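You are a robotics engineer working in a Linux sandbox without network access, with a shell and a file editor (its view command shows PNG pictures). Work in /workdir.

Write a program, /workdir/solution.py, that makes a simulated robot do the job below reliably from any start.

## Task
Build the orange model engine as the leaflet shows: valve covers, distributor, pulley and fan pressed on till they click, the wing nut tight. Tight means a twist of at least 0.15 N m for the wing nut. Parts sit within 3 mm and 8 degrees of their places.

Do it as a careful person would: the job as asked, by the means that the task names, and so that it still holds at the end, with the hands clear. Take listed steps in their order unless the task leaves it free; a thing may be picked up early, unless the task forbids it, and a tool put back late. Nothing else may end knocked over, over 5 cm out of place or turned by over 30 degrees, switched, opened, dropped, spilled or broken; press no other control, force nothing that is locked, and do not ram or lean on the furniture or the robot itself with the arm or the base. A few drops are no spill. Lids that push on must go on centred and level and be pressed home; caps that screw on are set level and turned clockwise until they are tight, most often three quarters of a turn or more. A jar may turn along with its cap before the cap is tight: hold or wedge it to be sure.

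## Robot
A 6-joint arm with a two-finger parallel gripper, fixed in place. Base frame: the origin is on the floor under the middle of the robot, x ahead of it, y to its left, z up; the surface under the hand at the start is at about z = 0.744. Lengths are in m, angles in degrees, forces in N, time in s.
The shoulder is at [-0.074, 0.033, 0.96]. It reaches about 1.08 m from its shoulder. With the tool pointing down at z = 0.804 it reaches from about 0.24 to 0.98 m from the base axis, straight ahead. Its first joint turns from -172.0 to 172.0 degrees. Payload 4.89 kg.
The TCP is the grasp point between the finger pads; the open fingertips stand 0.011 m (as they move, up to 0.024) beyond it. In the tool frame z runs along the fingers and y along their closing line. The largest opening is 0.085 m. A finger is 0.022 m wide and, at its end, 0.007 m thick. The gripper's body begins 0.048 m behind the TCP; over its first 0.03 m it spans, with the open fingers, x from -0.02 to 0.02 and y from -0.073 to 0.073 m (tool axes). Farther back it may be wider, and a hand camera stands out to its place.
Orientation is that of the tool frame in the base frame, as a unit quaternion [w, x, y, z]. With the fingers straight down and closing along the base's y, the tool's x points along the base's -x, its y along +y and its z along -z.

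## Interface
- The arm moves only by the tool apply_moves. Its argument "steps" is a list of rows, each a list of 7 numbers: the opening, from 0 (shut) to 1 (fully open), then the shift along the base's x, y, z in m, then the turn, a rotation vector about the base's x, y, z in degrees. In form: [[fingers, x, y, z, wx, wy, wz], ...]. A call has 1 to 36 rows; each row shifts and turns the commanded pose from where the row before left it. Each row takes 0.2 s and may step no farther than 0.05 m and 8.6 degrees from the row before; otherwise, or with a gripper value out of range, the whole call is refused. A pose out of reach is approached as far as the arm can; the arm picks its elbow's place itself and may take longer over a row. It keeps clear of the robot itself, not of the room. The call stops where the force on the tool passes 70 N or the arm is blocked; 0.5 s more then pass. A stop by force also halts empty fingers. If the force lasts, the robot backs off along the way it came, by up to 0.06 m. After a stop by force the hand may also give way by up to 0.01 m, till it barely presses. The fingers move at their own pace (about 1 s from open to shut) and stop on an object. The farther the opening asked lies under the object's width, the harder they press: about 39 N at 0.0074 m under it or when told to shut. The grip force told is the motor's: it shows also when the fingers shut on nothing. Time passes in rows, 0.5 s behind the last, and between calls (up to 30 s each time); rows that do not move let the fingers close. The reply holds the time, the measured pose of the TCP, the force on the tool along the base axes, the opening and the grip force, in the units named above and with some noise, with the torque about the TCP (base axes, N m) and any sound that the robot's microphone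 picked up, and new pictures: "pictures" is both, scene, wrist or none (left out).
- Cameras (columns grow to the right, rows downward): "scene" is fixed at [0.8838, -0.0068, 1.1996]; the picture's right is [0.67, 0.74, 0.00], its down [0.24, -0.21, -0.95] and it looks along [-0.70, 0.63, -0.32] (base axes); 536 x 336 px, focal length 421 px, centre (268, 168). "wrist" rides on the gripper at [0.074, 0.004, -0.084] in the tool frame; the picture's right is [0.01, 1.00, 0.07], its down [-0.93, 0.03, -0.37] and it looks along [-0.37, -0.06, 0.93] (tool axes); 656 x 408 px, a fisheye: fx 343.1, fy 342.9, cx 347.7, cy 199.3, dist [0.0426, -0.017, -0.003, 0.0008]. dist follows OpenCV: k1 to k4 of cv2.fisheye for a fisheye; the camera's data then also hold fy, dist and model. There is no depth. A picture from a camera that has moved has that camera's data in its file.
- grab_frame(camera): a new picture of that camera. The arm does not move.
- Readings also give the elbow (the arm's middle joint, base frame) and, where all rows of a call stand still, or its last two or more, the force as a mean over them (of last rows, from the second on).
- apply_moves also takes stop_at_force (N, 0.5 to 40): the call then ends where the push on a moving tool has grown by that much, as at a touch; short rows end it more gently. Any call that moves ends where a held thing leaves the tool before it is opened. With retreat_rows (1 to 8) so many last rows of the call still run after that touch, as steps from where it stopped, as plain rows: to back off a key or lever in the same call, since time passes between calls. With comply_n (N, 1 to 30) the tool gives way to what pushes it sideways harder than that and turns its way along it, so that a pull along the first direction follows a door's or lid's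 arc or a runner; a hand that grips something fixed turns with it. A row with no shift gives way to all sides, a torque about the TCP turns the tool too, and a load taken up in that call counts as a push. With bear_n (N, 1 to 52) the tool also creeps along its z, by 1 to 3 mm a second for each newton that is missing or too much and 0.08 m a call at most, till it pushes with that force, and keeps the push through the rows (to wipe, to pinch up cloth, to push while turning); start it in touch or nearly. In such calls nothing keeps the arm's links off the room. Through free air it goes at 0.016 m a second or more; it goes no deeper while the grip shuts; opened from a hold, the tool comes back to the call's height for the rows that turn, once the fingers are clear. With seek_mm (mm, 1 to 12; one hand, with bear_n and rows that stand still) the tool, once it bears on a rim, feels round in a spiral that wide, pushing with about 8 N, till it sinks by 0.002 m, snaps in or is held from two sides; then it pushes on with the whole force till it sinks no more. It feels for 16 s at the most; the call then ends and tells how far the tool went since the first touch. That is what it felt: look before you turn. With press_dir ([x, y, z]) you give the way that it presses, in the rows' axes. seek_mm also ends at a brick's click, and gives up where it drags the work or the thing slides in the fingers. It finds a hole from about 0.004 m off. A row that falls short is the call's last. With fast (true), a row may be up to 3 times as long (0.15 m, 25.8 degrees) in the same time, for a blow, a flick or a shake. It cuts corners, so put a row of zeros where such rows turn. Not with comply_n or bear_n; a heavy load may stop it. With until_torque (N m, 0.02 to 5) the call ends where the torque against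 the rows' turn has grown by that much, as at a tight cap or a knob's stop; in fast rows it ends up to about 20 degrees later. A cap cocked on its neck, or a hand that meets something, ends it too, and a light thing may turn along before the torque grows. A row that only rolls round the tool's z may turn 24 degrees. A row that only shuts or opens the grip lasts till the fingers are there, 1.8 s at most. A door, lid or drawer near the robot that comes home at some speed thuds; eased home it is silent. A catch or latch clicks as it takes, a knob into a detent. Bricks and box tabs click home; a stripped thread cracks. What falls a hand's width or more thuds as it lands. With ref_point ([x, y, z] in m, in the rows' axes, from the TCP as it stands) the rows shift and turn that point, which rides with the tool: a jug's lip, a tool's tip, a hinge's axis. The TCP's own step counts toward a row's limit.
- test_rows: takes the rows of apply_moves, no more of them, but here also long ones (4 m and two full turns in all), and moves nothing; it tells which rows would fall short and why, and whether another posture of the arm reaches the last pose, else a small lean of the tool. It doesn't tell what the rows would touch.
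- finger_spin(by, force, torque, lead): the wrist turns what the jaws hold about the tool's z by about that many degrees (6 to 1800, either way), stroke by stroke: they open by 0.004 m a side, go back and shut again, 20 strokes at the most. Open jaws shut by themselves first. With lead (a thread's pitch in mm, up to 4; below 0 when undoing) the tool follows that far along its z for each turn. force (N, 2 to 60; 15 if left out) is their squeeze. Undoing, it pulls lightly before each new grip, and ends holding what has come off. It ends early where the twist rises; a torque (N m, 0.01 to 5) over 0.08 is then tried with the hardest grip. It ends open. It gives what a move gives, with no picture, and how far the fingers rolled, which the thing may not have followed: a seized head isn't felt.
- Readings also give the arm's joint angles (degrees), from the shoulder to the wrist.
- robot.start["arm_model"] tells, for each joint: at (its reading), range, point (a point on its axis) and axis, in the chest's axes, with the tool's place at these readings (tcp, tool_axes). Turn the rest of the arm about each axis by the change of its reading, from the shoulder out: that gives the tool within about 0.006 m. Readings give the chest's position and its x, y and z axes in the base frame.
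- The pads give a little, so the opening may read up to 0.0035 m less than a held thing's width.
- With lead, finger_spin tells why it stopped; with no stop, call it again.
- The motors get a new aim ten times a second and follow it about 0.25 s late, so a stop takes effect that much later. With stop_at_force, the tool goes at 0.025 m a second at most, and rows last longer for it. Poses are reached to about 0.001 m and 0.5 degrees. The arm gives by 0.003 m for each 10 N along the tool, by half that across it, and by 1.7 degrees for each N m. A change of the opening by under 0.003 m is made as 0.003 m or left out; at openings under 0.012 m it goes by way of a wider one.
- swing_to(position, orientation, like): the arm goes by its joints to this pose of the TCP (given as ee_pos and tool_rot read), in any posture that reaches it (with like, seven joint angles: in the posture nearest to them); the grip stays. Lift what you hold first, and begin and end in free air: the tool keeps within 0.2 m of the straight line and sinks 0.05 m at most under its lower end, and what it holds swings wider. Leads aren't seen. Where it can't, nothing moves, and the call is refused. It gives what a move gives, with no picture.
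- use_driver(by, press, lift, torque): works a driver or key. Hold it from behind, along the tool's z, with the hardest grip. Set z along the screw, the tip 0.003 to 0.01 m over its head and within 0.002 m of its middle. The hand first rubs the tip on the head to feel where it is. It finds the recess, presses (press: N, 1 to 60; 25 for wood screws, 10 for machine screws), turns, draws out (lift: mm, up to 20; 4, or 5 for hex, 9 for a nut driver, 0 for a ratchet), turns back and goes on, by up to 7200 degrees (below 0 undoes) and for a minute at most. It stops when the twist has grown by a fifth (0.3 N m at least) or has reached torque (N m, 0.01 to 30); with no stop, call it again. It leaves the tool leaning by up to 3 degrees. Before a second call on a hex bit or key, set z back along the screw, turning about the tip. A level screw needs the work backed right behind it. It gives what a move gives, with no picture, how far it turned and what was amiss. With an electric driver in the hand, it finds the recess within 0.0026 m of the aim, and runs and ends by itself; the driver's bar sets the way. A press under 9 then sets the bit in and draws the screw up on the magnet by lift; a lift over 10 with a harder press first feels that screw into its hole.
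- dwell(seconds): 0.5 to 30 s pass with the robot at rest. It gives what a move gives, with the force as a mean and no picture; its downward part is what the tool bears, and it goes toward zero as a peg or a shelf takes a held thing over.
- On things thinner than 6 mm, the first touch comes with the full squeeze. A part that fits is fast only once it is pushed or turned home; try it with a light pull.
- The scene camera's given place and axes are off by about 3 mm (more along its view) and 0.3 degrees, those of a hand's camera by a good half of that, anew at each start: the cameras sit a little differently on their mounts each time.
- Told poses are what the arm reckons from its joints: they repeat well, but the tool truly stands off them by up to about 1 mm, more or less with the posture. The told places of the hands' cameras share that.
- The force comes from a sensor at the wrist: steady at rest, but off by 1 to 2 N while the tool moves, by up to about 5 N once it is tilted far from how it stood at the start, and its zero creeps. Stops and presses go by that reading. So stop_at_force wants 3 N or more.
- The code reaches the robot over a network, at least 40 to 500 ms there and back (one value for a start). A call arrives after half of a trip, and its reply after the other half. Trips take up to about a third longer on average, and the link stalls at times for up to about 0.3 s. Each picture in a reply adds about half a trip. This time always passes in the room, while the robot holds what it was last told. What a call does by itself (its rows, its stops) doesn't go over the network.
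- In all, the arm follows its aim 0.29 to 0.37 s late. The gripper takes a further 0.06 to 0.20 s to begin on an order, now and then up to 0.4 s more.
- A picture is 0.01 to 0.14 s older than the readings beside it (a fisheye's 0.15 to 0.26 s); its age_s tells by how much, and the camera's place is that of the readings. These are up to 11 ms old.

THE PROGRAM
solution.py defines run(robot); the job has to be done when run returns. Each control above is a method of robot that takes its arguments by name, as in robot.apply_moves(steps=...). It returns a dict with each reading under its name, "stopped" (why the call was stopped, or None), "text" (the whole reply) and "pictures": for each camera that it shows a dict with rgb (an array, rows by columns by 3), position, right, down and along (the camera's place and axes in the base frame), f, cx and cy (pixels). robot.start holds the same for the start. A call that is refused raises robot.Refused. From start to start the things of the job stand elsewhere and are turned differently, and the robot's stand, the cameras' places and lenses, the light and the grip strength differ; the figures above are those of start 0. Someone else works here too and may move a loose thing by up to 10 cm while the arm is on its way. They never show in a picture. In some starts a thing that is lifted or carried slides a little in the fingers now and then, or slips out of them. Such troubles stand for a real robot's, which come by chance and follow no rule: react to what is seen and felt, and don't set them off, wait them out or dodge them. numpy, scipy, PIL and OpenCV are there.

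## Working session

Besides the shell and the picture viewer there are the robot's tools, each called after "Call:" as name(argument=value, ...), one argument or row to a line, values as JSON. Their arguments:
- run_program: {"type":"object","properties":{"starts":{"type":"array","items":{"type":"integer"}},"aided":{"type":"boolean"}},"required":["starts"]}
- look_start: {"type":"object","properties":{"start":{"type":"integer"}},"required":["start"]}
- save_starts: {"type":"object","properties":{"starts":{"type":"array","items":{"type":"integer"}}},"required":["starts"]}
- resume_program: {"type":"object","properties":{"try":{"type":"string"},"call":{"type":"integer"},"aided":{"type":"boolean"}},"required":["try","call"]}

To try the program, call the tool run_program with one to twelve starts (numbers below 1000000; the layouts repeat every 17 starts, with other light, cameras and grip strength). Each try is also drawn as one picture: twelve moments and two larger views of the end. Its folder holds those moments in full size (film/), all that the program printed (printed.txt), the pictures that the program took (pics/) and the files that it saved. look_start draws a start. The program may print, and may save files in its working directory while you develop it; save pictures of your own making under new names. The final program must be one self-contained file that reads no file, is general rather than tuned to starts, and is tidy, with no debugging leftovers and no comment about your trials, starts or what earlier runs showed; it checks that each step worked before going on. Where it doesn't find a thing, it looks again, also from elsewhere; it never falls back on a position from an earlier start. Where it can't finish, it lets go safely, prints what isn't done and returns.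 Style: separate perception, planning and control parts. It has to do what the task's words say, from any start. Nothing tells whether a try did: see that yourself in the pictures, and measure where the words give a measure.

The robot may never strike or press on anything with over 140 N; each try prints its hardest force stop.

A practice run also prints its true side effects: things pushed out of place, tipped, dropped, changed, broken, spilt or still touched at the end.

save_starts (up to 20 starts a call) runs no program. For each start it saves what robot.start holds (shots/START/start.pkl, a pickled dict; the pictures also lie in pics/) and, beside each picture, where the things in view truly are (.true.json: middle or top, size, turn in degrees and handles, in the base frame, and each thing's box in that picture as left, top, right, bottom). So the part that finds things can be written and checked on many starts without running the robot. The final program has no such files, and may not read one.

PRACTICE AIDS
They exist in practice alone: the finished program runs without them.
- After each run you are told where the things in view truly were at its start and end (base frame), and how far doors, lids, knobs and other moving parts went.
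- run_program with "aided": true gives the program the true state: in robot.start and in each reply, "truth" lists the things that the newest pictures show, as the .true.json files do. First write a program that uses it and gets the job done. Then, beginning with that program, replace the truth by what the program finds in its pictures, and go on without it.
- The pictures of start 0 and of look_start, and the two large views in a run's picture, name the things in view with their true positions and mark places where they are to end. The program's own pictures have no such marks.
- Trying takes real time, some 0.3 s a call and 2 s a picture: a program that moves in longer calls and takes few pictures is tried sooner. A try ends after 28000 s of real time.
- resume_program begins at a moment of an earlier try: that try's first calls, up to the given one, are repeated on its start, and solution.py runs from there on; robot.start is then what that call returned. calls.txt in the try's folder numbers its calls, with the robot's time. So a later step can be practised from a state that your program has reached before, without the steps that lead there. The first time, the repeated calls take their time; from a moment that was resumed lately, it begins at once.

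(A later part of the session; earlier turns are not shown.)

```bash
cd /workdir && ls && wc -l src/*.py && ls -d runs/* tries/* 2>/dev/null | tail -12
```

```text
dev
pics
runs
shots
solution.py
src
start0
tmp
    66 src/10_geometry.py
   190 src/20_shape.py
    72 src/22_models.py
   149 src/24_kinds.py
   138 src/30_view.py
    92 src/32_fit.py
    94 src/33_plan.py
    70 src/34_engine.py
   126 src/36_parts.py
    69 src/50_kin.py
    96 src/52_space.py
   298 src/54_grips.py
   124 src/60_arm.py
   168 src/62_bench.py
   301 src/70_job.py
  2053 total
runs/018_start0
runs/018_start1
runs/018_start2
runs/018_start4
runs/018_start5
runs/018_start8
runs/019_start10
runs/019_start11
runs/019_start12
runs/019_start13
runs/019_start16
runs/019_start7
```

```bash
cd /workdir && cat src/70_job.py
```

```text
class Fitter:
    """Takes the parts from the table and puts them on the engine."""

    ATTEMPTS = 24
    PITCH = 0.8 * MM
    TIGHT = 0.3   # N m

    def __init__(self, arm, bench):
        self.arm, self.bench = arm, bench
        self.load = None   # the held part, in the tool's frame
        self.unsure = False

    def attempt(self, action, part):
        """Tries one action on a part. After an unforeseen touch, it looks anew where the loose parts lie."""
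        mark(self, part)  #DEV
        try:
            if self.unsure:
                self.bench.take_stock(self.bench.look_around())
                self.unsure = False
            action(part)
        except Setback as setback:
            note('SETBACK', part.kind.name, setback)  #DEV
            print(f'{part.kind.name}: {setback}')
            self.unsure |= isinstance(setback, Blocked)

    def install(self, part):
        for _ in range(self.ATTEMPTS):
            if not part.fixed:
                fix = self.press if part.step.fixing == 'click' else self.reseat
                self.attempt(fix if part.mounted else self.handle, part)
        if not part.fixed:
            raise Failure(f'the {part.kind.name} does not go on')

    def handle(self, part):
        """Mounts a loose part, or brings it to where it can be gripped for mounting."""
        bench = self.bench
        views = bench.locate(part)
        plan = plan_handling(bench.space(part), part.step, part.body, bench.seat(part.step), bench.places(), part.just_laid)
        part.just_laid = False
        if plan is None:
            self.make_room(part)
            raise Setback('the hand cannot get at it')
        action, how = plan
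        note('plan', action, *([] if action == 'shove' else [round(how.cost, 1), 'lean', round(angle_between(how.source.tool[:3, 2], -Z)), round(angle_between(how.target.tool[:3, 2], -Z)), 'tilt', round(angle_between(how.target.part[:3, 2], Z))]))  #DEV
        if action == 'shove':
            self.shove(part, how)
        else:
            self.carry(part, how, views, action == 'mount')

    def make_room(self, part):
        """Lays the nearest other loose part aside."""
        near = [(-gap(other.body, part.body, 0.07), other) for other in self.bench.parts
                if other is not part and other.body and not other.mounted]
        for other in leaders([pair for pair in near if pair[0] > -0.07], 1):
            self.lay_aside(other)

    def clear_alley(self):
        """Fetches what lies behind the engine while the bare block still leaves room for the hand."""
        for part in self.bench.parts:
            for _ in range(3):
                if part.body and behind_engine(self.bench.engine, part.body):
                    self.attempt(self.lay_aside, part)

    def lay_aside(self, part):
        views = self.bench.locate(part)
        space, rest = self.bench.space(part), part.kind.rests[rest_of(part.kind, part.body)]
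        transfer = plan_laying(space, part.kind, part.body, rest, free_spots(space, self.bench.places()))
        note('aside', part.kind.name, transfer and round(transfer.cost, 1))  #DEV
        if transfer:
            self.carry(part, transfer, views, False)

    def shove(self, part, shove):
        arm, over = self.arm, shift(0.04 * Z)
        self.bench.travel(over @ shove.tool, grip=0.0)
        if not arm.creep(shove.tool):
            arm.creep(shift(shove.stroke) @ shove.tool)
            part.body = part.body.at(shift((arm.tool - shove.tool)[:3, 3] * [1, 1, 0]) @ part.body.T)
        arm.follow([[shift(-3 * MM * unit(shove.stroke)) @ arm.tool], [over @ arm.tool]], 0.01)

    def carry(self, part, transfer, views, to_seat):
        """Takes a lying part to its seat or to another place on the table."""
        try:
            self.grasp(part, transfer, views)
            self.arm.follow([[shift(transfer.source.away) @ self.arm.tool]], 0.015)
            self.measure_load()
            if to_seat:
                self.put_on(part, transfer.target, self.line_up(part, transfer))
            else:
                self.lay_down(part, transfer.target)
                part.just_laid = True
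        finally:
            self.put_back(part, transfer.source)

    def reseat(self, part):
        """Grips a part that sits on the stud but is not home, and puts it on anew."""
        transfer = plan_regrip(self.bench.space(part), part.kind, part.body)
        if transfer is None:
            raise Setback('the hand cannot get at it')
        try:
            self.grasp(part, transfer, [])
            seats = alike(part.kind, self.bench.seat(part.step), part.kind.pinches[0])
            seat = min(seats, key=lambda T: np.linalg.norm(rotvec_between(T, transfer.target.part)))
            if part.step.fixing == 'screw':
                seat = seat @ turn(rotvec_between(seat, transfer.target.part)[2] * Z)
            self.put_on(part, transfer.target, seat)
        except Setback:
            self.release(transfer.target)
            self.bench.check_seat(part)
            raise

    def put_back(self, part, berth):
        """After a setback: puts back what is still held, or notes where it was lost."""
        arm, bench = self.arm, self.bench
        try:
            if self.load:
                arm.rest()
            if self.load and arm.gripping:
                self.lay_down(part, berth)
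        finally:
            if self.load:
                place, seat = middle(self.load.at(arm.tool @ self.load.T)), bench.seat(part.step)
                lying = resting(part.kind, part.kind.rests[0], self.load.scale)
                part.body = lying.at(shift((*place[:2], bench.engine.T[2, 3])) @ lying.T)
                self.release(berth._replace(away=0.03 * Z))
                if np.linalg.norm(apply(inverse(seat), place)[:2]) < 0.01:
                    bench.check_seat(part)

    def grasp(self, part, transfer, views):
        arm, bench, source = self.arm, self.bench, transfer.source
        bench.travel(shift(source.away) @ source.tool, grip=source.opening)
        view, others = arm.look(), bench.bodies(part)
        body = settle_on_table(part.body.at(source.part), views + [view], others, (4, 3, 2, 1.5))
        note('pregrasp', part.kind.name, round(likeness(part.kind, body, [view], others), 2), mm(middle(body) - middle(part.body)), body=body, view=view)  #DEV
        if len(expected_edges(body, view, others)[0]) > 20 and likeness(part.kind, body, [view], others) < 0.17:
            raise Setback('it has been moved')
        part.body = body
        swing = rotvec_between(source.part, body.T)[2] if part.kind.period or abs(body.T[2, 2]) < 0.9 else 0
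        tool = pose((turn(swing * Z) @ source.tool)[:3, :3], apply(body.T, inverse(transfer.hold)[:3, 3]))
        blocked = arm.creep(tool) and np.linalg.norm(arm.tool[:3, 3] - tool[:3, 3]) > 2 * MM
        if not blocked:
            arm.set_grip(0.0)
        note('grip', blocked, mm(arm.tool[:3, 3] - tool[:3, 3]), mm(transfer.width), mm(arm.opening), arm.reply['grasp_force'], arm.force)  #DEV
        if blocked or not arm.gripping or abs(arm.opening - transfer.width) > 3 * MM:
            self.release(source)
            raise Blocked('the fingers did not get hold of it')
        self.load, part.body, part.mounted = body.at(inverse(arm.tool) @ body.T), None, False

    def release(self, berth):
        self.load = None
        self.arm.set_grip(berth.opening)
        self.arm.follow([[shift(berth.away) @ self.arm.tool]], 0.01)

    def lay_down(self, part, berth):
        arm, tool = self.arm, berth.part @ inverse(self.load.T)
        if self.bench.space().room_along([tool], berth.opening) < -1 * MM:
            tool = berth.tool
        self.bench.travel(shift(berth.away) @ tool, self.load)
        if not arm.creep(shift(2 * MM * Z) @ tool, 5, 3 * MM):
            arm.creep(shift(-2 * MM * Z) @ tool, 3, 1 * MM)
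        note('laid', mm(arm.tool[:3, 3] - tool[:3, 3]))  #DEV
        if arm.tool[2, 3] - tool[2, 3] > 8 * MM:
            arm.follow([[shift(berth.away) @ tool]], 0.01)
            raise Blocked('something lies where it was to go')
        part.body = self.load.at(arm.tool @ self.load.T)
        self.release(berth)

    def measure_load(self):
        """Looks how the part lies in the fingers, and returns the view."""
        view = self.arm.look()
        if not self.arm.gripping:
            raise Setback('it slipped out of the fingers')
        support, load = find_in_hand(self.load, view, [])
        note('load', _name(load).split()[-1], find_in_hand.all, mm(middle(load) - middle(self.load)), np.round(rotvec_between(self.load.T, load.T), 1), body=load.at(view.tool @ load.T), view=view)  #DEV
        if support > 0.25:
            self.load = load
        return view

    def line_up(self, part, transfer):
        """Brings the held part over its pegs, and returns the pose in which it would be home."""
        arm, bench, step = self.arm, self.bench, part.step
        twist = inverse(bench.seat(step)) @ transfer.target.part
        off = shift((step.peg + 5) * MM * bench.engine.scale * Z)
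        bench.travel(transfer.target.part @ off @ shift(0.01 * Z) @ inverse(self.load.T), self.load)
        view = self.measure_load()
        others = bench.bodies()[1:] + [self.load.at(view.tool @ self.load.T)]
        engine = fit(bench.engine, [view], (1, 1, 0.5, 0.15, 0.15, 0.3), shift(bench.seat(step)[:3, 3]), others=others)
        note('engine', round(edge_support(engine, view, others)[0], 2), mm(apply(inverse(bench.seat(step)), bench.seat(step, engine)[:3, 3])), np.round(rotvec_between(bench.engine.T, engine.T), 2), body=engine, view=view)  #DEV
        seat = bench.seat(step, engine) @ twist
        arm.creep(seat @ off @ inverse(self.load.T))
        return seat

    def put_on(self, part, berth, seat):
        """Slides the held part on, fixes it as far as the grip allows, lets go and checks it."""
        mark(self, part, berth, seat)  #DEV
        arm, fixing, clicks = self.arm, part.step.fixing, self.arm.clicks
        idle = arm.rest()
        self.slide_on(part, seat)
        if fixing == 'click' and arm.clicks == clicks:
            arm.push(-seat[:3, 2], idle, 25, 5 * MM)
        arm.ease(idle)
        done = self.tighten(seat) if fixing == 'screw' else fixing == 'rest' or arm.clicks > clicks
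        part.body, part.mounted, part.fixed = self.load.at(seat), True, done
        self.release(berth)
        self.bench.check_seat(part)

    def gap(self, seat):
        """How far the held part still is from home."""
        return (inverse(seat) @ self.arm.tool @ self.load.T)[2, 3]

    def slide_on(self, part, seat):
        """Slides the held part onto its pegs, and feels for them where it bears on their tips."""
        peg = part.step.peg * MM * self.load.scale
        if not (self.feel(seat, feeling_pattern(False, part.kind is COVER), peg - 2 * MM) and (
                part.step.fixing == 'screw' or self.feel(seat, feeling_pattern(True, bool(part.kind.period)), 3 * MM))):
            self.arm.creep(shift((peg + 0.012 - self.gap(seat)) * seat[:3, 2]) @ self.arm.tool, 25)
            raise Setback('it does not slide on')

    def feel(self, seat, pattern, depth):
        """Tries the pattern's moves till the part is seen and felt to be within this depth of home."""
        for count, move in enumerate(pattern, 1):
            if self.gap(seat) < depth:
                break
            self.peck(seat @ move)
            if self.gap(seat) < depth or count % 7 == 2:
                self.measure_load()
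        return self.gap(seat) < depth

    def peck(self, seat):
        arm, gap = self.arm, self.gap(seat)
        up = shift(1.5 * MM * seat[:3, 2]) @ arm.tool
        arm.send(arm.rows([up, seat @ shift((gap + 1.5 * MM) * Z) @ inverse(self.load.T)]))
        arm.creep(seat @ shift(-4 * MM * Z) @ inverse(self.load.T), 6, 2 * MM)
        note('peck', mm((inverse(seat) @ arm.tool @ self.load.T)[:3, 3]), seat[:3, :3].T @ arm.force, bool(arm.reply['stopped']), arm.reply.get('heard'))  #DEV

    def press(self, part):
        """Presses a part that sits on its pegs with the shut fingertips, till it clicks."""
        arm, axis, clicks = self.arm, self.bench.seat(part.step)[:3, 2], self.arm.clicks
        tool = plan_pressing(self.bench.space(part), part.body.at(self.bench.seat(part.step)))
        if tool is None:
            raise Setback('the fingers cannot get at it')
        self.bench.travel(shift(0.02 * axis) @ tool, grip=0.0)
        idle = arm.rest()
        arm.creep(shift(-2 * MM * axis) @ tool, 5, 3 * MM)
        if arm.clicks == clicks:
            arm.push(-axis, idle, 52, 8 * MM)
        arm.ease(idle)
        part.fixed = arm.clicks > clicks
        arm.follow([[shift(0.04 * axis) @ tool]], 0.01)
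        arm.set_grip(0.05)
        self.bench.check_seat(part)

    def tighten(self, seat):
        """Turns the held nut clockwise, half a turn with each grip. Tells whether it became tight."""
        arm, start, idle = self.arm, self.arm.tool, self.arm.torque[2]
        centre, room = (start @ self.load.T)[:3, 3], max(self.gap(seat), 0)
        end = 70 - arm.kinematics.solve(start, care=0)[-1]
        angle = sunk = 0.0

        def stroke(degrees, sinking, **options):
            shares = np.linspace(0, 1, int(abs(degrees) / 7) + 2)[1:]
            poses = [shift(-(sunk + s * sinking) * Z) @ about(centre, -(angle + s * degrees) * Z) @ start for s in shares]
            return arm.send(arm.rows(poses, swing=8.4), **options)

        for _ in range(24):
            sinking = np.clip(self.PITCH * self.load.scale * (end - angle) / 360, 0, room - sunk)
            if end > angle and stroke(end - angle, sinking, until_torque=0.1):
                for _ in range(12):
                    arm.send([arm.row(rotvec=-4 * Z)] + [arm.row()] * 2)
                    note('twist', arm.torque[2], idle, mm(arm.opening), arm.reply.get('heard'))  #DEV
                    if arm.torque[2] - idle > self.TIGHT:
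                        return True
            note('screw', mm(self.gap(seat)), arm.force, arm.torque[2], mm(arm.opening), arm.reply.get('heard'))  #DEV
            sunk += sinking
            angle = end + arm.kinematics.solve(arm.tool, care=0)[-1] - 70
            arm.set_grip(0.042)
            stroke(-180 * (angle > end - 45), 0)
            angle -= 180 * (angle > end - 45)
            arm.set_grip(0.0)
            if not arm.gripping:
                raise Setback('it is no longer between the fingers')
        return False


def run(robot):
    arm = Arm(robot)
    bench = Bench(arm)
    fitter = Fitter(arm, bench)
    try:
        bench.find_engine()
        bench.survey()
        mark(fitter)  #DEV
        fitter.clear_alley()
        for part in bench.parts:
            fitter.install(part)
    except (Failure, Setback, robot.Refused) as reason:
        print(f'Stopped: {reason}.')
    arm.withdraw()
    undone = [part.kind.name for part in bench.parts if not part.fixed]
    print('Not done: ' + ', '.join(undone) if undone else 'The engine is built.')
```

```bash
cd /workdir && cat src/60_arm.py src/62_bench.py
```

```text
# ======================================================================================
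# Control: the arm, and the steps of the job
# ======================================================================================

class Setback(Exception):
    """A step did not work."""


class Blocked(Setback):
    """The hand met something where nothing was known to be."""


class Failure(Exception):
    """The job cannot be finished."""


class Arm:
    """The robot's controls in terms of poses, with its newest readings."""

    GIVE = np.array([0.15, 0.15, 0.3]) * MM   # for each newton along the tool's axes

    def __init__(self, robot):
        self.robot = robot
        self.kinematics = Kinematics(robot.start)
        self.clicks = 0
        self.take(robot.start)
        self.grip = self.opening
        self.correction = np.eye(4)
        self.mounts = []

    def take(self, reply):
        w, x, y, z = reply['tool_rot']
        self.tool = pose(Rotation.from_quat([x, y, z, w]).as_matrix(), reply['ee_pos'])
        self.opening = reply['opening']
        self.force = np.array(reply.get('mean force', reply['wrist_force']), float)
        self.torque = np.array(reply['wrist_torque'], float)
        self.gripping = reply['grasp_force'] > 8 and self.opening > 2 * MM
        self.clicks += any(sound in str(reply.get('heard')) for sound in ('snap', 'click'))
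        self.reply = reply
        return reply

    @property
    def mount(self):
        """The camera's pose in the tool's frame."""
        rotation = Rotation.from_matrix([T[:3, :3] for T in self.mounts]).mean().as_matrix()
        return pose(rotation, np.mean([T[:3, 3] for T in self.mounts], 0)) @ self.correction

    def row(self, move=(0, 0, 0), rotvec=(0, 0, 0)):
        return [float(v) for v in (np.clip(self.grip / WIDEST, 0, 1), *move, *rotvec)]

    def rows(self, poses, step=0.035, swing=7.5):
        rows = []
        for a, b in zip([self.tool] + poses, poses):
            move, rotvec = b[:3, 3] - a[:3, 3], rotvec_between(a, b)
            count = int(max(np.linalg.norm(move) / step, np.linalg.norm(rotvec) / swing)) + 1
            rows += [self.row(move / count, rotvec / count)] * count
        return rows

    def send(self, rows, **options):
        """Runs the rows, and tells why they were stopped, if they were."""
        for first in range(0, len(rows), 36):
            stopped = self.take(self.robot.apply_moves(steps=rows[first:first + 36], **options))['stopped']
            if stopped and 'left the tool' in stopped:
                raise Setback('it slipped out of the fingers')
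            if stopped:
                return stopped
        return None

    def follow(self, legs, step=0.035):
        """Moves through free air, and pauses at the end of each leg so as not to cut the corner."""
        stopped = self.send(self.rows([T for leg in legs for T in leg + leg[-1:]], step))
        if stopped or np.linalg.norm(self.tool[:3, 3] - legs[-1][-1][:3, 3]) > 5 * MM:
            raise Setback(stopped or 'the arm fell short')

    def creep(self, goal, force=6, step=5 * MM):
        """Moves slowly, and tells whether a touch ended the move."""
        return self.send(self.rows([goal], step, 3), stop_at_force=force) is not None

        self.grip = opening
        self.send([self.row()] * 2)

    def rest(self):
        """The force on the tool at rest."""
        self.send([self.row()] * 3)
        return self.force

    def push(self, direction, idle, force, depth):
        """Pushes step by step till something clicks, or the force or the depth is reached. Returns the force."""
        clicks, start = self.clicks, self.tool[:3, 3]
        for _ in range(20):
            pushed = (idle - self.force) @ direction
            if self.clicks > clicks or pushed > force or (self.tool[:3, 3] - start) @ direction > depth:
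                break
            self.send([self.row(2 * MM * direction)] + [self.row()] * 3)
        note('push', mm((self.tool[:3, 3] - start) @ direction), round(pushed), self.clicks > clicks)  #DEV
        return pushed

    def ease(self, idle):
        """Gives way till nothing presses on the tool."""
        for _ in range(5):
            if np.linalg.norm(self.force - idle) < 3:
                break
            self.send([self.row(self.tool[:3, :3] @ (self.GIVE * ((self.force - idle) @ self.tool[:3, :3])))] + [self.row()] * 3)

    def withdraw(self):
        """Opens the hand and raises it clear of the work."""
        self.set_grip(max(self.opening, min(self.opening + 0.012, WIDEST)))
        self.send(self.rows(self.kinematics.ascent(self.tool, 0.08)), stop_at_force=10)

    def look(self):
        """A picture from the hand's camera, taken at rest."""
        self.send([self.row()] * 2, pictures='wrist')
        return self.view(self.reply)

    def view(self, reply):
        view = View(reply['pictures']['wrist'], opening=self.opening)
        self.mounts.append(inverse(self.tool) @ view.T)
        view.T = view.T @ self.correction
        view.tool = self.tool = view.T @ inverse(self.mount)
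        view.blockers = fingers(view.tool, self.opening)
        return view


class Part:
    """A part of the kit and where it was seen last; the body is None while its place is not known."""

    def __init__(self, step):
        self.step, self.kind = step, step.kind
        self.body = None
        self.just_laid = self.mounted = self.fixed = False


class Bench:
    """What is known of the things on the table, and the looks that keep it up to date."""

    TABLE = 0.744
    # Where the camera looks to and from, in the engine's frame, and how the hand is turned.
    SURVEY = [((-0.21, -0.02, 0), (-0.21, -0.05, 0.31), 90), ((-0.04, 0.06, 0.03), (-0.13, 0.08, 0.31), 20),
              ((-0.01, -0.02, 0.09), (-0.11, -0.14, 0.29), 45), ((0, -0.08, 0.04), (0, -0.17, 0.27), 90),
              ((0.01, -0.02, 0.09), (0.11, -0.14, 0.29), 135), ((0.04, 0.06, 0.03), (0.13, 0.08, 0.31), 160),
              ((0.18, 0, 0), (0.19, -0.04, 0.31), 90)]

    def __init__(self, arm):
        self.arm = arm
        self.parts = [Part(step) for step in STEPS]
        self.engine = self.leaflet = self.wrist = None
        self.views = []

    def bodies(self, without=None):
        return [self.engine] + [part.body for part in self.parts if part.body and part is not without]

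    def space(self, without=None):
        """The room for the arm. It keeps out of the neighbouring work, which begins beside the mat."""
        loose = [part.body for part in self.parts if part.body and without in (None, part)]
        left = min([-0.3] + [apply(inverse(self.engine.T), middle(body))[0] - 0.045 for body in loose])
        neighbours = Body(NEIGHBOURS, self.engine.T @ shift(left * X))
        return Space(self.arm.kinematics, self.wrist, self.engine.T[2, 3],
                     self.bodies(without) + [self.leaflet, neighbours])

    def seat(self, step, engine=None):
        engine = engine or self.engine
        return engine.T @ pose(step.seat[:3, :3], step.seat[:3, 3] * MM * engine.scale)

    def places(self):
        """Places on the mat where a part may be laid down."""
        return apply(self.engine.T, grid(0.02, 0.18 * X, 0.06 * Y) - 0.06 * Y)

    def travel(self, goal, load=None, grip=None):
        if grip is not None:
            self.arm.set_grip(grip)
        legs = self.space().way(self.arm.tool, goal, self.arm.opening, load)
        if legs is None:
            self.arm.creep(self.arm.kinematics.ascent(self.arm.tool, 0.03)[0])
            raise Setback('there is no free way')
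        self.arm.follow(legs)

    def look_at(self, target, distance, yaw, direction=Z, clear=True):
        """A view of the target, or None where the camera cannot get one."""
        tool = viewpoint(self.space(), self.arm.mount, target, distance, yaw, self.arm.opening, direction, clear)
        if tool is None:
            return None
        self.travel(tool)
        return self.arm.look()

    def find_engine(self):
        arm, start = self.arm, self.arm.robot.start
        spots = [spot_engine(view, self.TABLE) for view in (View(start['pictures']['scene']), arm.view(start))]
        self.wrist = wrist_shape(arm.mount)
        sweep = [0.7 * turn((heading(arm.tool[:3, 3]) + a) * Z)[:3, 0] + self.TABLE * Z
                 for a in (0, -25, -50, -75, 25, 50)]
        for place in leaders(spots, 2) + sweep:
            outward = unit(place * [1, 1, 0])
            tool = aimed(arm.mount, place - 0.1 * outward + 0.43 * Z, place + 0.05 * Z, outward)
            legs = Space(arm.kinematics, self.wrist, self.TABLE + 0.27, []).way(arm.tool, tool, arm.opening)
            if legs:
                arm.follow(legs)
                self.views = [arm.look()]
                support, engine = match_engine(self.views[0], place)
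                if support > 0.48:
                    self.engine, self.leaflet = engine, Body(LEAFLET, engine.T @ shift((0.4, 0.11, 0)))
                    return
        raise Failure('the engine was not found')

    def look_around(self, aside=0 * X):
        """Views of all that lies round the engine; aside shifts the camera from its usual places."""
        engine, views = self.engine.T, []
        self.arm.set_grip(WIDEST)
        for target, eye, yaw in self.SURVEY:
            line = apply(engine, eye + aside) - apply(engine, target)
            views.append(self.look_at(apply(engine, target), np.linalg.norm(line), heading(engine[:3, 0]) + yaw, line, False))
        return [view for view in views if view]

    def survey(self):
        """Measures the engine, the camera's true mount and the leaflet, and finds the parts."""
        self.views += self.look_around()
        told, slack = self.views[0].T, (20, 20, 20, 0, 0, 5)
        engine = fit(self.engine, self.views, slack, reaches=(8, 6, 4, 3), scale_slack=5)
        self.engine = fit(engine, self.views, slack, scale_slack=5, camera_slack=(2, 2, 3, 0.4, 0.4, 0.4))
        self.arm.correction = self.arm.correction @ inverse(told) @ self.views[0].T
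        self.leaflet = find_leaflet(self.views, self.engine)
        self.take_stock(self.views)

    def take_stock(self, views):
        """Finds the loose parts that clearly lie as before or as usual, the large ones first."""
        loose = {part: part.body for part in self.parts if not part.mounted}
        for part in loose:
            part.body = None
        for part in sorted(loose, key=lambda part: -np.ptp(part.kind.shape.bounds, axis=0).max()):
            found = self.search(part, views, part.kind.rests[:1], [loose[part]] if loose[part] else [])
            if found and found[0][0] > 0.26:
                part.body = found[0][1]
            note('stock', part.kind.name, [round(s, 2) for s, _ in found[:2]], body=part.body)  #DEV

    def search(self, part, views, rests, guesses=()):
        plan = Plan(views, self.engine.T, (-0.46, 0.32), (-0.21, 0.22), self.bodies(), [self.leaflet])
        return find_parts(part.kind, rests, plan, self.engine.scale, self.bodies(), guesses, 8)

    def inspect(self, part, guess):
        """Looks closely for a loose part near the guess, from above and from two sides. Returns the views if it is there."""
        part.body, views = guess, []
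        for leans, least in (((0,), 0.2), ((0.8, -0.8), 0.3)):
            place, axes = middle(part.body), part.body.T[:3, :3].T
            across = unit(axes[0 if abs(axes[2, 2]) > 0.9 else 2] * [1, 1, 0])
            if not part.kind.period and abs(axes[2, 2]) > 0.9 or not views:
                across = np.cross(Z, unit(place * [1, 1, 0]))
            yaw = heading(place) + (heading(across) - heading(place)) % 180 - 90
            views += filter(None, (self.look_at(place, 0.17, yaw, Z + lean * across) for lean in leans))
            others, reach = self.bodies(part), both(0.12 if len(leans) == 1 else 0.065)
            frame = shift((*place[:2], self.engine.T[2, 3]))
            found = views and recognise(part.kind, Plan(views, frame, reach, reach, others, [self.leaflet]), others, part.body)
            part.body = found[0][1] if found and found[0][0] > least else None
            note('inspect', part.kind.name, len(views), [(round(s, 2), round(angle_between(b.T[:3, 2], Z))) for s, b in found[:1] + [x for x in found if angle_between(x[1].T[:3, 2], found[0][1].T[:3, 2]) > 30][:1]], body=found and found[0][1], view=views and views[-1])  #DEV
            if part.body is None:
                return None
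        return views

    def locate(self, part):
        """Finds a loose part wherever it is now, and returns close views of it."""
        self.arm.set_grip(WIDEST)
        views = part.body and self.inspect(part, part.body)
        for aside in (0 * X, (-0.12, 0.02, 0.06), (0.06, -0.06, -0.05)):
            if views:
                break
            around = self.look_around(np.array(aside))
            self.take_stock(around)
            part.body = None
            guesses = distinct(self.search(part, around, part.kind.rests), 3, 0.03)
            views = next(filter(None, (self.inspect(part, guess) for guess in guesses)), None)
        if not views:
            raise Failure(f'the {part.kind.name} was not found')
        return views

    def check_seat(self, part):
        """A part counts as mounted only if it is seen on its pegs; to be fixed without a click it has to be seen home."""
        home, others, views = Body(part.kind.shape, self.seat(part.step), self.engine.scale), self.bodies(part), []
        place, axis, front = middle(home), home.T[:3, 2], -self.engine.T[:3, 1]
        sides = [axis + 0.6 * Z + 0.8 * (front + side * np.cross(Z, front)) for side in (-1, 1)]
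        part.body = home
        for side in [None] + sides:
            views += filter(None, [self.arm.look() if side is None else self.look_at(place, 0.17, heading(-side), side, False)])
            sure, body = find_on_seat(part.step, home, views, others)
            note('seated', part.kind.name, part.fixed, round(sure, 2), mm(apply(inverse(home.T), body.T[:3, 3])), np.round(rotvec_between(home.T, body.T), 1), body=body, view=views[-1])  #DEV
            out = (body.T - home.T)[:3, 3] @ axis
            if sure > 0.35 and (out < 2 * MM or part.step.fixing == 'click'):
                break
        part.mounted = sure > 0.2
        part.fixed = part.fixed and part.mounted and (out < 3 * MM or part.step.fixing == 'click')
        twist = turn(heading((inverse(home.T) @ body.T)[:3, 0]) * Z)
        part.body = home.at(home.T @ twist @ shift(out * Z * (not part.fixed))) if part.mounted else None
```

```bash
cd /workdir && cat src/50_kin.py src/52_space.py src/54_grips.py
```

```text
# ======================================================================================
# Planning: reach, clearance, grips and ways
# ======================================================================================

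def downward(yaw, lean=0.0):
    """The hand pointing down with its camera behind it as it faces the yaw; it leans to point ahead."""
    return turn(yaw * Z) @ turn((180 - lean) * Y)


class Kinematics:
    """The arm's joints for a pose of the tool, in the posture that it starts in."""

    def __init__(self, start):
        model = start['arm_model']
        chest = pose(np.array(start['chest axes'], float).T, start['chest position'])
        used = np.linalg.norm(model['axis'], axis=1) > 0.5
        self.home, self.limits = np.array(model['at'])[used], np.array(model['range'])[used]
        self.points = apply(chest, model['point'])[used]
        self.axes = unit(np.array(model['axis'])[used] @ chest[:3, :3].T)
        self.tool = chest @ pose(Rotation.from_matrix(np.array(model['tool_axes']).T).as_matrix(), model['tcp'])

    def forward(self, joints):
        """The tool's pose, and a point on and the direction of each joint's axis."""
        T, points, axes = np.eye(4), [], []
        turns = Rotation.from_rotvec(self.axes * (joints - self.home)[:, None], degrees=True).as_matrix()
        for point, axis, rotation in zip(self.points, self.axes, turns):
            points.append(apply(T, point))
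            axes.append(T[:3, :3] @ axis)
            T = T @ pose(rotation, point - rotation @ point)
        return T @ self.tool, np.array(points), np.array(axes)

    def solve(self, tool, near=None, care=1.0):
        """The joint angles for the pose, or None where it is out of reach; care scales the margins to the limits."""
        joints = self.home.copy() if near is None else near.copy()
        if near is None:
            joints[0] += heading(tool[:3, 3] - self.points[0]) - heading(self.tool[:3, 3] - self.points[0])
            roll = (inverse(self.forward(joints)[0]) @ tool)[:2, :2]
            joints[-1] += np.degrees(np.arctan2(roll[1, 0] - roll[0, 1], np.trace(roll)))
        for _ in range(25):
            now, points, axes = self.forward(joints)
            error = np.r_[tool[:3, 3] - now[:3, 3], 0.3 * np.radians(rotvec_between(now, tool))]
            if np.linalg.norm(error) < 0.2 * MM:
                joints[-1] = (joints[-1] + 180) % 360 - 180
                inside = np.all((joints > self.limits[:, 0] + 5 * care) & (joints < self.limits[:, 1] - 5 * care))
                bent = joints[2] > 16 * care and abs(joints[4] - 90) < 90 - 22 * care
                return joints if inside and bent or not care else None
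            jacobian = np.vstack([np.cross(axes, now[:3, 3] - points).T, 0.3 * axes.T])
            step = np.degrees(np.linalg.solve(jacobian.T @ jacobian + 1e-5 * np.eye(6), jacobian.T @ error))
            joints += step * min(1, 25 / np.abs(step).max())
        return None

    def ascent(self, tool, height):
        """Poses that lead up by this height, and toward the robot where the arm is too short to go straight up."""
        poses, inward = [], -5 * MM * unit(tool[:3, 3] * [1, 1, 0])
        count = int(np.ceil(height / 0.035))
        for _ in range(count):
            tool = shift(height / count * Z) @ tool
            nearer = (shift(k * inward) @ tool for k in range(10))
            tool = next((T for T in nearer if self.solve(T, care=0.6) is not None), tool)
            poses.append(tool)
        return poses

    def links(self, joints):
        """Points along the middle of the forearm and the wrist."""
        _, points, axes = self.forward(joints)
        corners = [points[2], points[3], points[4], points[4] + axes[4] * ((points[5] - points[4]) @ axes[4])]
        return np.concatenate([np.linspace(a, b, 6) for a, b in zip(corners, corners[1:])])


def gap(a, b, reach=0.03):
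    """How far two bodies are apart, up to the reach."""
    return min(other.within(one.world(one.shape.cloud), reach).min() for one, other in ((a, b), (b, a)))


class Space:
    """The room that the arm has among the things on the table."""

    AMPLE = 8 * MM

    def __init__(self, kinematics, wrist, table, things):
        self.kinematics, self.wrist, self.table, self.things = kinematics, wrist, table, things

    def room(self, tool, opening, joints, load=None):
        """How much more clearance the hand has than it needs; the load is a body in the tool's frame."""
        ends, links = fingers(tool, opening)
        pieces = [(ends, 1 * MM), (links, 2.5 * MM), (Body(self.wrist, tool), 4 * MM)]
        if load is not None:
            pieces.append((load.at(tool @ load.T), 1 * MM))
        arm = self.kinematics.links(joints)
        least = min([arm[:, 2].min() - self.table] + [thing.distance(arm).min() for thing in self.things]) - 0.07
        for piece, margin in pieces:
            above = piece.world(piece.shape.cloud)[:, 2].min() - self.table
            if piece is ends and above > 0:
                above += self.AMPLE + margin
            least = min([least, above - margin] + [gap(piece, thing) - margin for thing in self.things])
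        return least

    def may_fit(self, tools, opening):
        """A quick test of many poses by the corners of the hand."""
        fits = np.ones(len(tools), bool)
        for shape in (self.wrist, *finger_shapes(round(opening / MM))[::-1]):
            for thing in self.things:
                if fits.any():
                    corners = shape.corners() @ tools[fits, :3, :3].transpose(0, 2, 1) + tools[fits, None, :3, 3]
                    fits[fits] = (thing.within(corners, 1 * MM).min(1) >= 1 * MM) & (corners[..., 2].min(1) > self.table)
        return fits

    def room_along(self, poses, opening, load=None, enough=0.0, care=1.0):
        """The least room at the poses; -1 if one is out of reach. It gives up once there is not enough."""
        least, joints = np.inf, None
        for tool in poses:
            joints = self.kinematics.solve(tool, joints, care)
            least = -1.0 if joints is None else min(least, self.room(tool, opening, joints, load))
            if least < enough:
                break
        return least

    def way(self, start, goal, opening, load=None):
        """Legs, each a list of poses, that lead clear of everything from the start to the goal; or None."""
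        first, last = self.kinematics.solve(start, care=0), self.kinematics.solve(goal, care=0.4)
        if first is None or last is None:
            return None
        ends = [self.room(start, opening, first, load), self.room(goal, opening, last, load)]
        count = int(max(np.linalg.norm(goal[:3, 3] - start[:3, 3]) / 0.03, np.abs(last - first).max() / 7)) + 1
        shares = np.arange(1, count) / count
        turns = [self.kinematics.forward(first + share * (last - first))[0][:3, :3] for share in shares]
        low, high = sorted((start[2, 3], goal[2, 3]))
        margins = [min(0.015, min(ends) - MM)] if count <= 2 else [0.015, 0.006]
        for needed, level in itertools.product(margins, [low, *(high + np.arange(0, 0.31, 0.03))]):
            up, down = ([T] + self.kinematics.ascent(T, level - T[2, 3]) for T in (start, goal))
            across = [pose(R, blend(up[-1], down[-1], share)[:3, 3]) for R, share in zip(turns, shares)]
            if self.room_along(across + down[1:][-1:], opening, load, needed, 0.3) >= needed:
                return [leg for leg in (up[1:], across + down[-1:], down[-2::-1]) if leg]
        return None

    def open_above(self, tool, opening, load=None):
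        """The least room that the hand has as it rises from this pose."""
        return self.room_along([tool] + self.kinematics.ascent(tool, 0.14), opening, load, care=0.5)

    def freedom(self, places):
        """How far from each place on the table a hand that leans any way stays clear of things."""
        return np.min([thing.distance(places + z * Z) - 0.8 * z for thing in self.things for z in (0.01, 0.07)], 0)


def aimed(mount, eye, target, down):
    """The tool's pose that puts its camera at the eye, looking at the target."""
    along = unit(np.asarray(target) - eye)
    right = unit(np.cross(down, along))
    return pose(np.array([right, np.cross(along, right), along]).T, eye) @ inverse(mount)


def viewpoint(space, mount, target, distance, yaw, opening, direction, clear):
    """A free pose from which the camera sees the target, as near as may be to what is asked; or None."""
    slants = [0 * X] + [tilt * turn(a * Z)[:3, 0] for tilt in (15, 30) for a in range(0, 360, 45)]
    choices = itertools.product((0, 0.04, 0.08, 0.13, 0.19), slants, (0, 45, -45, 90, -90, 135, -135, 180))
    for farther, slant, swing in sorted(choices, key=lambda c: c[0] / 0.05 + np.linalg.norm(c[1]) / 20 + abs(c[2]) / 90):
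        eye = target + (distance + farther) * apply(turn(slant), unit(direction))
        tool = aimed(mount, eye, target, turn((yaw + swing) * Z)[:3, 0])
        outset = target + 0.025 * unit(eye - target)
        if space.room_along([tool], opening) > 0.012 and space.open_above(tool, opening) > 0.012 \
                and not (clear and any(thing.hides(outset[None], eye, 5 * MM)[0] for thing in space.things)):
            return tool
    return None


ROUND = np.array([turn(a * Z) for a in range(0, 360, 10)])


class Grip(NamedTuple):
    """A pinch with the tool's turn in the part's frame. It takes the middle of the pads, or one of their corners."""
    cost: float
    pinch: Pinch
    rotation: np.ndarray
    corner: int = 0


class Berth(NamedTuple):
    """Where the hand takes or leaves a part, how wide it opens there, and the shift that leads away."""
    cost: float
    part: np.ndarray
    tool: np.ndarray
    opening: float
    away: np.ndarray


class Transfer(NamedTuple):
    """A grip, with the part's pose in the tool's frame, and the berths at both ends of its way."""
    cost: float
    width: float
    hold: np.ndarray
    source: Berth
    target: Berth


def alike(kind, T, pinch):
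    """The poses in which the part looks the same as in T."""
    first = 0.0
    if not kind.period and abs(T[2, 2]) < 0.9:
        first = heading(T[2, :2]) - heading(pinch.frame[:2, 0])
    return T @ turn(first * Z) @ ROUND[::(kind.period or 10) // 10]


def hold_for(part, grip, floors):
    """The part's pose in the tool's frame for this grip, or None.

    The pads get enough of the faces and nothing that is wider, and keep above the floors, which are
    (normal, least height) in the part's frame."""
    pinch, rotation, size = grip.pinch, grip.rotation, part.scale * MM
    half = pinch.width / 2 * size
    tip = fingertip(2 * half)
    faces = np.array([[(x, y, z) for x in np.arange(pinch.xs[0], pinch.xs[1] + 1, 4)
                       for z in np.arange(pinch.zs[0], pinch.zs[1] + 0.1)] for y in both(pinch.width / 2)])
    faces = apply(pinch.frame, faces) * size @ rotation
    centre = faces.mean((0, 1))
    reach = 0.01 + abs(grip.corner) * np.ptp(faces, axis=(0, 1)) / 2
    places = centre + grid((0.5 + abs(grip.corner)) * MM, reach[0] * X, (reach[2] + 0.002) * Z) + (0.011 - tip) * Z
    for (normal, height), x, y in itertools.product(floors, both(0.011), both(half + 0.01)):
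        places = places[(places + (x, y, tip)) @ (normal @ rotation) >= height]
    cloud = part.shape.cloud * part.scale @ rotation
    places = places[cloud[:, 2].min() - places[:, 2] > -0.042]
    wider = cloud[np.abs(apply(inverse(pinch.frame), part.shape.cloud / MM)[:, 1]) > pinch.width / 2 + 0.6]

    def on_pad(points, margin):
        x, z = (points[:, axis] - places[:, axis, None] for axis in (0, 2))
        return ((np.abs(x) < 0.011 + margin) & (z < tip + margin / 2)).sum(1)

    touched = np.minimum(*(on_pad(face, -1.5 * MM) for face in faces)) * (on_pad(wider, 1.5 * MM) == 0)
    if not (touched >= 4).any():
        return None
    merit = touched / touched.max() - (np.linalg.norm(centre - places - (tip - 0.009) * Z, axis=1) / 0.025) ** 2
    if grip.corner:
        merit = places @ (grip.corner * X - Z)
    best = np.argmax(np.where(touched >= max(4, 0.4 * touched.max()), merit, -np.inf))
    return inverse(pose(rotation, rotation @ places[best]))


def berth(space, part, hold, width, aways, passes):
    """The berth for a part in this pose, or None. The held part also has to get through the passes, as shifts."""
    tool, load = part.T @ inverse(hold), part.at(hold)
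    held = space.room_along([shift(v) @ tool for v in (0 * Z, *passes)], width)
    choices = itertools.product((16 * MM, 10 * MM, 6 * MM), aways) if held >= 0 else ()
    found = []
    for spare, away in choices:
        opening = min(width + spare, WIDEST)
        room = space.room_along([shift(share * away) @ tool for share in (0, 0.3, 0.6)], opening)
        if room >= 0:
            room = min(room, space.open_above(shift(away) @ tool, opening))
        if room >= 0 and not passes:
            room = min(room, space.open_above(shift(away) @ tool, width, load))
        if room >= 0:
            cramped = sum((1 - min(r / space.AMPLE, 1)) ** 2 for r in (room, held))
            found.append(Berth(1.5 * cramped + (16 * MM - spare) / 0.02, part.T, tool, opening, away))
            if room >= min(held, space.AMPLE):
                break
    return min(found, key=lambda choice: choice.cost, default=None)


def best_berth(space, poses, part, hold, width, ways_out, bound):
    """The cheapest berth among the part's poses, if it costs less than the bound."""
    strained = []
    for T in itertools.compress(poses, space.may_fit(np.array(poses) @ inverse(hold), width + 5 * MM)):
        tool = T @ inverse(hold)
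        joints = space.kinematics.solve(tool)
        if joints is not None:
            strain = (1 + tool[2, 2]) + abs(tool[2, 1]) + ((joints[4] - 90) / 70) ** 2 + (joints[5] / 250) ** 2
            strained.append((strain, T, tool))
    best = None
    for strain, T, tool in sorted(strained, key=lambda choice: choice[0]):
        if strain >= bound:
            break
        found = berth(space, part.at(T), hold, width, *ways_out(T, tool))
        if found and found.cost + strain < bound:
            best = found._replace(cost=found.cost + strain)
            bound = best.cost - 0.1
    return best


def from_table(T, tool):
    return [0.035 * Z, -0.045 * tool[:3, 2]][:1 + (tool[2, 2] > -0.98)], []


def on_table(kind, T, grip):
    """The like poses of a lying part in which the hand comes from above, those with level fingers first."""
    slopes = [(-abs(S[2, :3] @ grip.pinch.frame[:3, 1]), S) for S in alike(kind, T, grip.pinch)]
    return leaders([(slope, S) for slope, S in slopes if slope > -0.32 and S[2, :3] @ grip.rotation[:, 2] < -0.45], 36)


def table_floor(part, T):
    """The floor that the table sets for the fingertips when the part lies in this pose."""
    return T[2, :3], (part.shape.corners() @ T[2, :3]).min() * part.scale + 1.5 * MM


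def plan_transfer(space, kind, part, grips, goals):
    """The best transfer of a lying part, or None.

    For a grip, goals gives the poses in which the part may end, the floor for the fingertips there,
    and the ways out."""
    best = None
    for grip in sorted(grips, key=lambda grip: grip.cost):
        bound, width = (best.cost if best else np.inf) - grip.cost, grip.pinch.width * MM * part.scale
        sources = on_table(kind, part.T, grip) if bound > 0 and width < WIDEST - 5 * MM else []
        targets, floor, ways_out = goals(grip) if sources else ([], None, None)
        hold = hold_for(part, grip, [table_floor(part, sources[0]), floor]) if targets else None
        source = hold is not None and best_berth(space, sources, part, hold, width, from_table, bound)
        target = source and best_berth(space, targets, part, hold, width, ways_out, bound - source.cost)
        if target:
            best = Transfer(grip.cost + source.cost + target.cost, width, hold, source, target)
            if source.cost < 0.7:
                break
    return best


def mounting_grips(kind):
    return [Grip(0.5 * rank, pinch, (pinch.frame @ turn((180 + lean) * Y))[:3, :3])
            for rank, lean in enumerate(kind.leans) for pinch in kind.pinches]


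def plan_mounting(space, step, part, seat):
    """The best transfer that takes a lying part onto its seat, or None."""
    kind, length = step.kind, (step.peg + 8) * MM * part.scale

    def from_seat(T, tool):
        return [-0.04 * tool[:3, 2], 0.04 * T[:3, 2]], [share * length * T[:3, 2] for share in (0.5, 1)]

    def goals(grip):
        targets = [T for T in alike(kind, seat, grip.pinch) if T[2, :3] @ grip.rotation[:, 2] < 0.05]
        return targets, (Z, kind.bare * MM * part.scale), from_seat

    return plan_transfer(space, kind, part, mounting_grips(kind), goals)


def plan_regrip(space, kind, part):
    """A transfer that begins and ends where the part sits on its stud, or None."""
    for grip in mounting_grips(kind):
        hold, width = hold_for(part, grip, [(Z, kind.bare * MM * part.scale)]), grip.pinch.width * MM * part.scale
        found = hold is not None and best_berth(space, alike(kind, part.T, grip.pinch), part, hold, width,
                                                lambda T, tool: ([0.04 * Z], [5 * MM * Z]), np.inf)
        if found:
            return Transfer(found.cost, width, hold, found, found)
    return None


def plan_laying(space, kind, part, rest, spots):
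    """The best transfer that lays a part down at one of the spots in this turn, handy for the next grip; or None."""
    lying = resting(kind, rest, part.scale).T
    poses = [shift(spot) @ turn(yaw * Z) @ lying for spot in spots for yaw in range(0, 360, 30)]
    outward = -0.45 if rest is kind.rests[0] else 0.3
    poses = [T for T in poses if abs(T[2, 2]) > 0.9 or T[:2, 2] @ unit(T[:2, 3]) < outward]
    rooms = [min(gap(part.at(T), thing, 0.04) for thing in space.things) for T in poses]
    poses = [T for T, room in zip(poses, rooms) if room > max(0.7 * max(rooms), 5 * MM)]

    def goals(grip):
        twists = [inverse(lying) @ S for S in on_table(kind, lying, grip)[:1]]
        targets = [T @ twist for T in poses for twist in twists]
        return targets, table_floor(part, targets[0]) if targets else None, from_table

    grips = []
    for rank, pinch in enumerate(kind.pinches + kind.spares):
        ups = [alike(kind, T, pinch)[:, 2, :3] for T in (part.T, lying)]
        for lean, tilt in itertools.product(range(0, 360, 6), (0, 5, -5, 11, -11)):
            rotation = (pinch.frame @ turn(lean * Y) @ turn(tilt * X))[:3, :3]
            slant = sum(1 + (up @ rotation[:, 2]).min() for up in ups)
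            cost = 0.5 * (rank >= len(kind.pinches)) + abs(tilt) / 12 + slant
            grips += [Grip(cost + 0.4 * abs(corner), pinch, rotation, corner) for corner in (0, 1, -1)]
    return plan_transfer(space, kind, part, grips, goals)


def behind_engine(engine, part):
    x, y, _ = engine.local(middle(part))
    return abs(x) < 0.085 and y > 0.06


def free_spots(space, places, count=4):
    """The places with the most room around them, well apart from each other."""
    spots, rooms = [], space.freedom(places)
    for place in leaders([pair for pair in zip(rooms, places) if pair[0] > min(rooms.max() - 0.012, 0.05)], len(places)):
        if len(spots) < count and all(np.linalg.norm(place - spot) > 0.05 for spot in spots):
            spots.append(place)
    return spots


def rest_of(kind, part):
    """The number of the kind's rest that is nearest to how the part lies."""
    ups = (part.T @ ROUND[::(kind.period or 10) // 10])[:, 2, :3]
    return int(np.argmax([(ups @ rest[2, :3]).max() for rest in kind.rests]))


class Shove(NamedTuple):
    """A stroke of the shut fingers along the table."""
    tool: np.ndarray
    stroke: np.ndarray


def plan_shove(space, part, places):
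    """The stroke that pushes a part which cannot be gripped to where it is freest, near one of the places; or None."""
    cloud, centre = part.world(part.shape.cloud), middle(part)
    footprint = cloud[::len(cloud) // 60 + 1] * [1, 1, 0] + space.table * Z
    strokes = [length * turn(a * Z)[:3, 0] for length in (0.03, 0.06, 0.09) for a in range(0, 360, 15)]
    near = cKDTree(places[:, :2]).query
    gains = [(space.freedom(footprint + stroke).mean() - 2 * near((centre + stroke)[:2])[0], stroke) for stroke in strokes]
    hands = sorted(itertools.product((0, 15, -15, 30, -30, 45), (0, 12, -12), (0, 8, -8), range(0, 360, 90)),
                   key=lambda hand: np.abs(hand[:3]) @ (1, 1.5, 3))
    tips = finger_shapes(0)[0].cloud
    for stroke in leaders(gains, len(gains) * 2 // 3):
        ahead = unit(stroke)
        if any(gap(part.at(shift(share * stroke) @ part.T), thing) < min(gap(part, thing) - 1 * MM, 2 * MM)
               for thing in space.things for share in (0.25, 0.5, 0.75, 1)):
            continue
        for lean, tilt, aside, swing in hands:
            rotation = (downward(heading(ahead) + swing, lean) @ turn(tilt * X))[:3, :3]
            points = tips @ rotation.T
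            points = points[points[:, 2] < points[:, 2].min() + np.ptp(cloud[:, 2])]
            place = centre - points.mean(0) + aside * MM * np.cross(Z, ahead)
            place += ((cloud @ ahead).min() - ((place + points) @ ahead).max() - 4 * MM) * ahead
            place[2] = max(cloud[:, 2].min(), space.table) + 3 * MM - points[:, 2].min()
            tools = np.array([pose(rotation, place + share * stroke) for share in (0, 0.33, 0.66, 1)])
            if space.may_fit(tools, 0.0).all() and space.room_along(tools, 0.0) > 0 \
                    and min(space.open_above(tool, 0.0) for tool in tools[::3]) > 0:
                return Shove(tools[0], stroke)
    return None


def plan_handling(space, step, part, seat, places, just_laid):
    """What to do next with a lying part: ('mount', transfer), ('lay', transfer) or ('shove', shove); or None.

    It is mounted if the hand gets at it well. Else it is laid at a free place, turned toward its usual rest."""
    kind, spots = step.kind, free_spots(space, places)
    direct = plan_mounting(space, step, part, seat)
    if not (direct and (just_laid or direct.source.cost < 1.6)):
        for rest in kind.rests[:max(rest_of(kind, part) + (not just_laid), 1)]:
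            laying = plan_laying(space, kind, part, rest, spots)
            if laying and not (direct and laying.source.cost > direct.source.cost - 0.3):
                return 'lay', laying
    if direct:
        return 'mount', direct
    shove = plan_shove(space, part, places)
    return shove and ('shove', shove)


def plan_pressing(space, part):
    """The pose in which the shut fingertips touch the middle of the part's top, or None."""
    axis, top = part.T[:3, 2], part.world(part.shape.bounds[1][2] * Z)
    upright = turn(unit(np.cross(axis, Z)))[:3, :3]
    choices = []
    for lean, roll in itertools.product((0, 15, 30, 45), range(0, 360, 90)):
        rotation = np.linalg.matrix_power(upright, lean) @ (part.T @ downward(roll))[:3, :3]
        corners = finger_shapes(0)[0].corners() @ rotation.T
        tool = pose(rotation, top - corners[corners @ axis < (corners @ axis).min() + 0.3 * MM].mean(0))
        room = space.room_along([shift(back * axis) @ tool for back in (0, 0.02)], 0.0)
        if room > 0 and space.open_above(shift(0.02 * axis) @ tool, 0.0) > 0:
            choices.append((min(room / space.AMPLE, 1) - lean / 30 - 3 * abs(rotation[:, 1] @ axis) - abs(tool[2, 1]), tool))
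    return next(iter(leaders(choices, 1)), None)


def feeling_pattern(threaded, keyed):
    """Small moves of a part in its seat's frame that may let it drop onto its pegs, the likeliest first."""
    twists = [turn(sign * a * Z) for a in (1.2, 2.4, 3.6, 5) for sign in both(1)] * keyed
    rings = [[shift(ring * 1.0 * MM * turn(a * Z)[:3, 0]) for a in np.arange(0, 360, 60 / ring)] for ring in (1, 2, 3)]
    if threaded:
        return [np.eye(4)] + twists + rings[0]
    return [np.eye(4)] * 2 + rings[0] + twists[:2] + rings[1] + rings[2]
```

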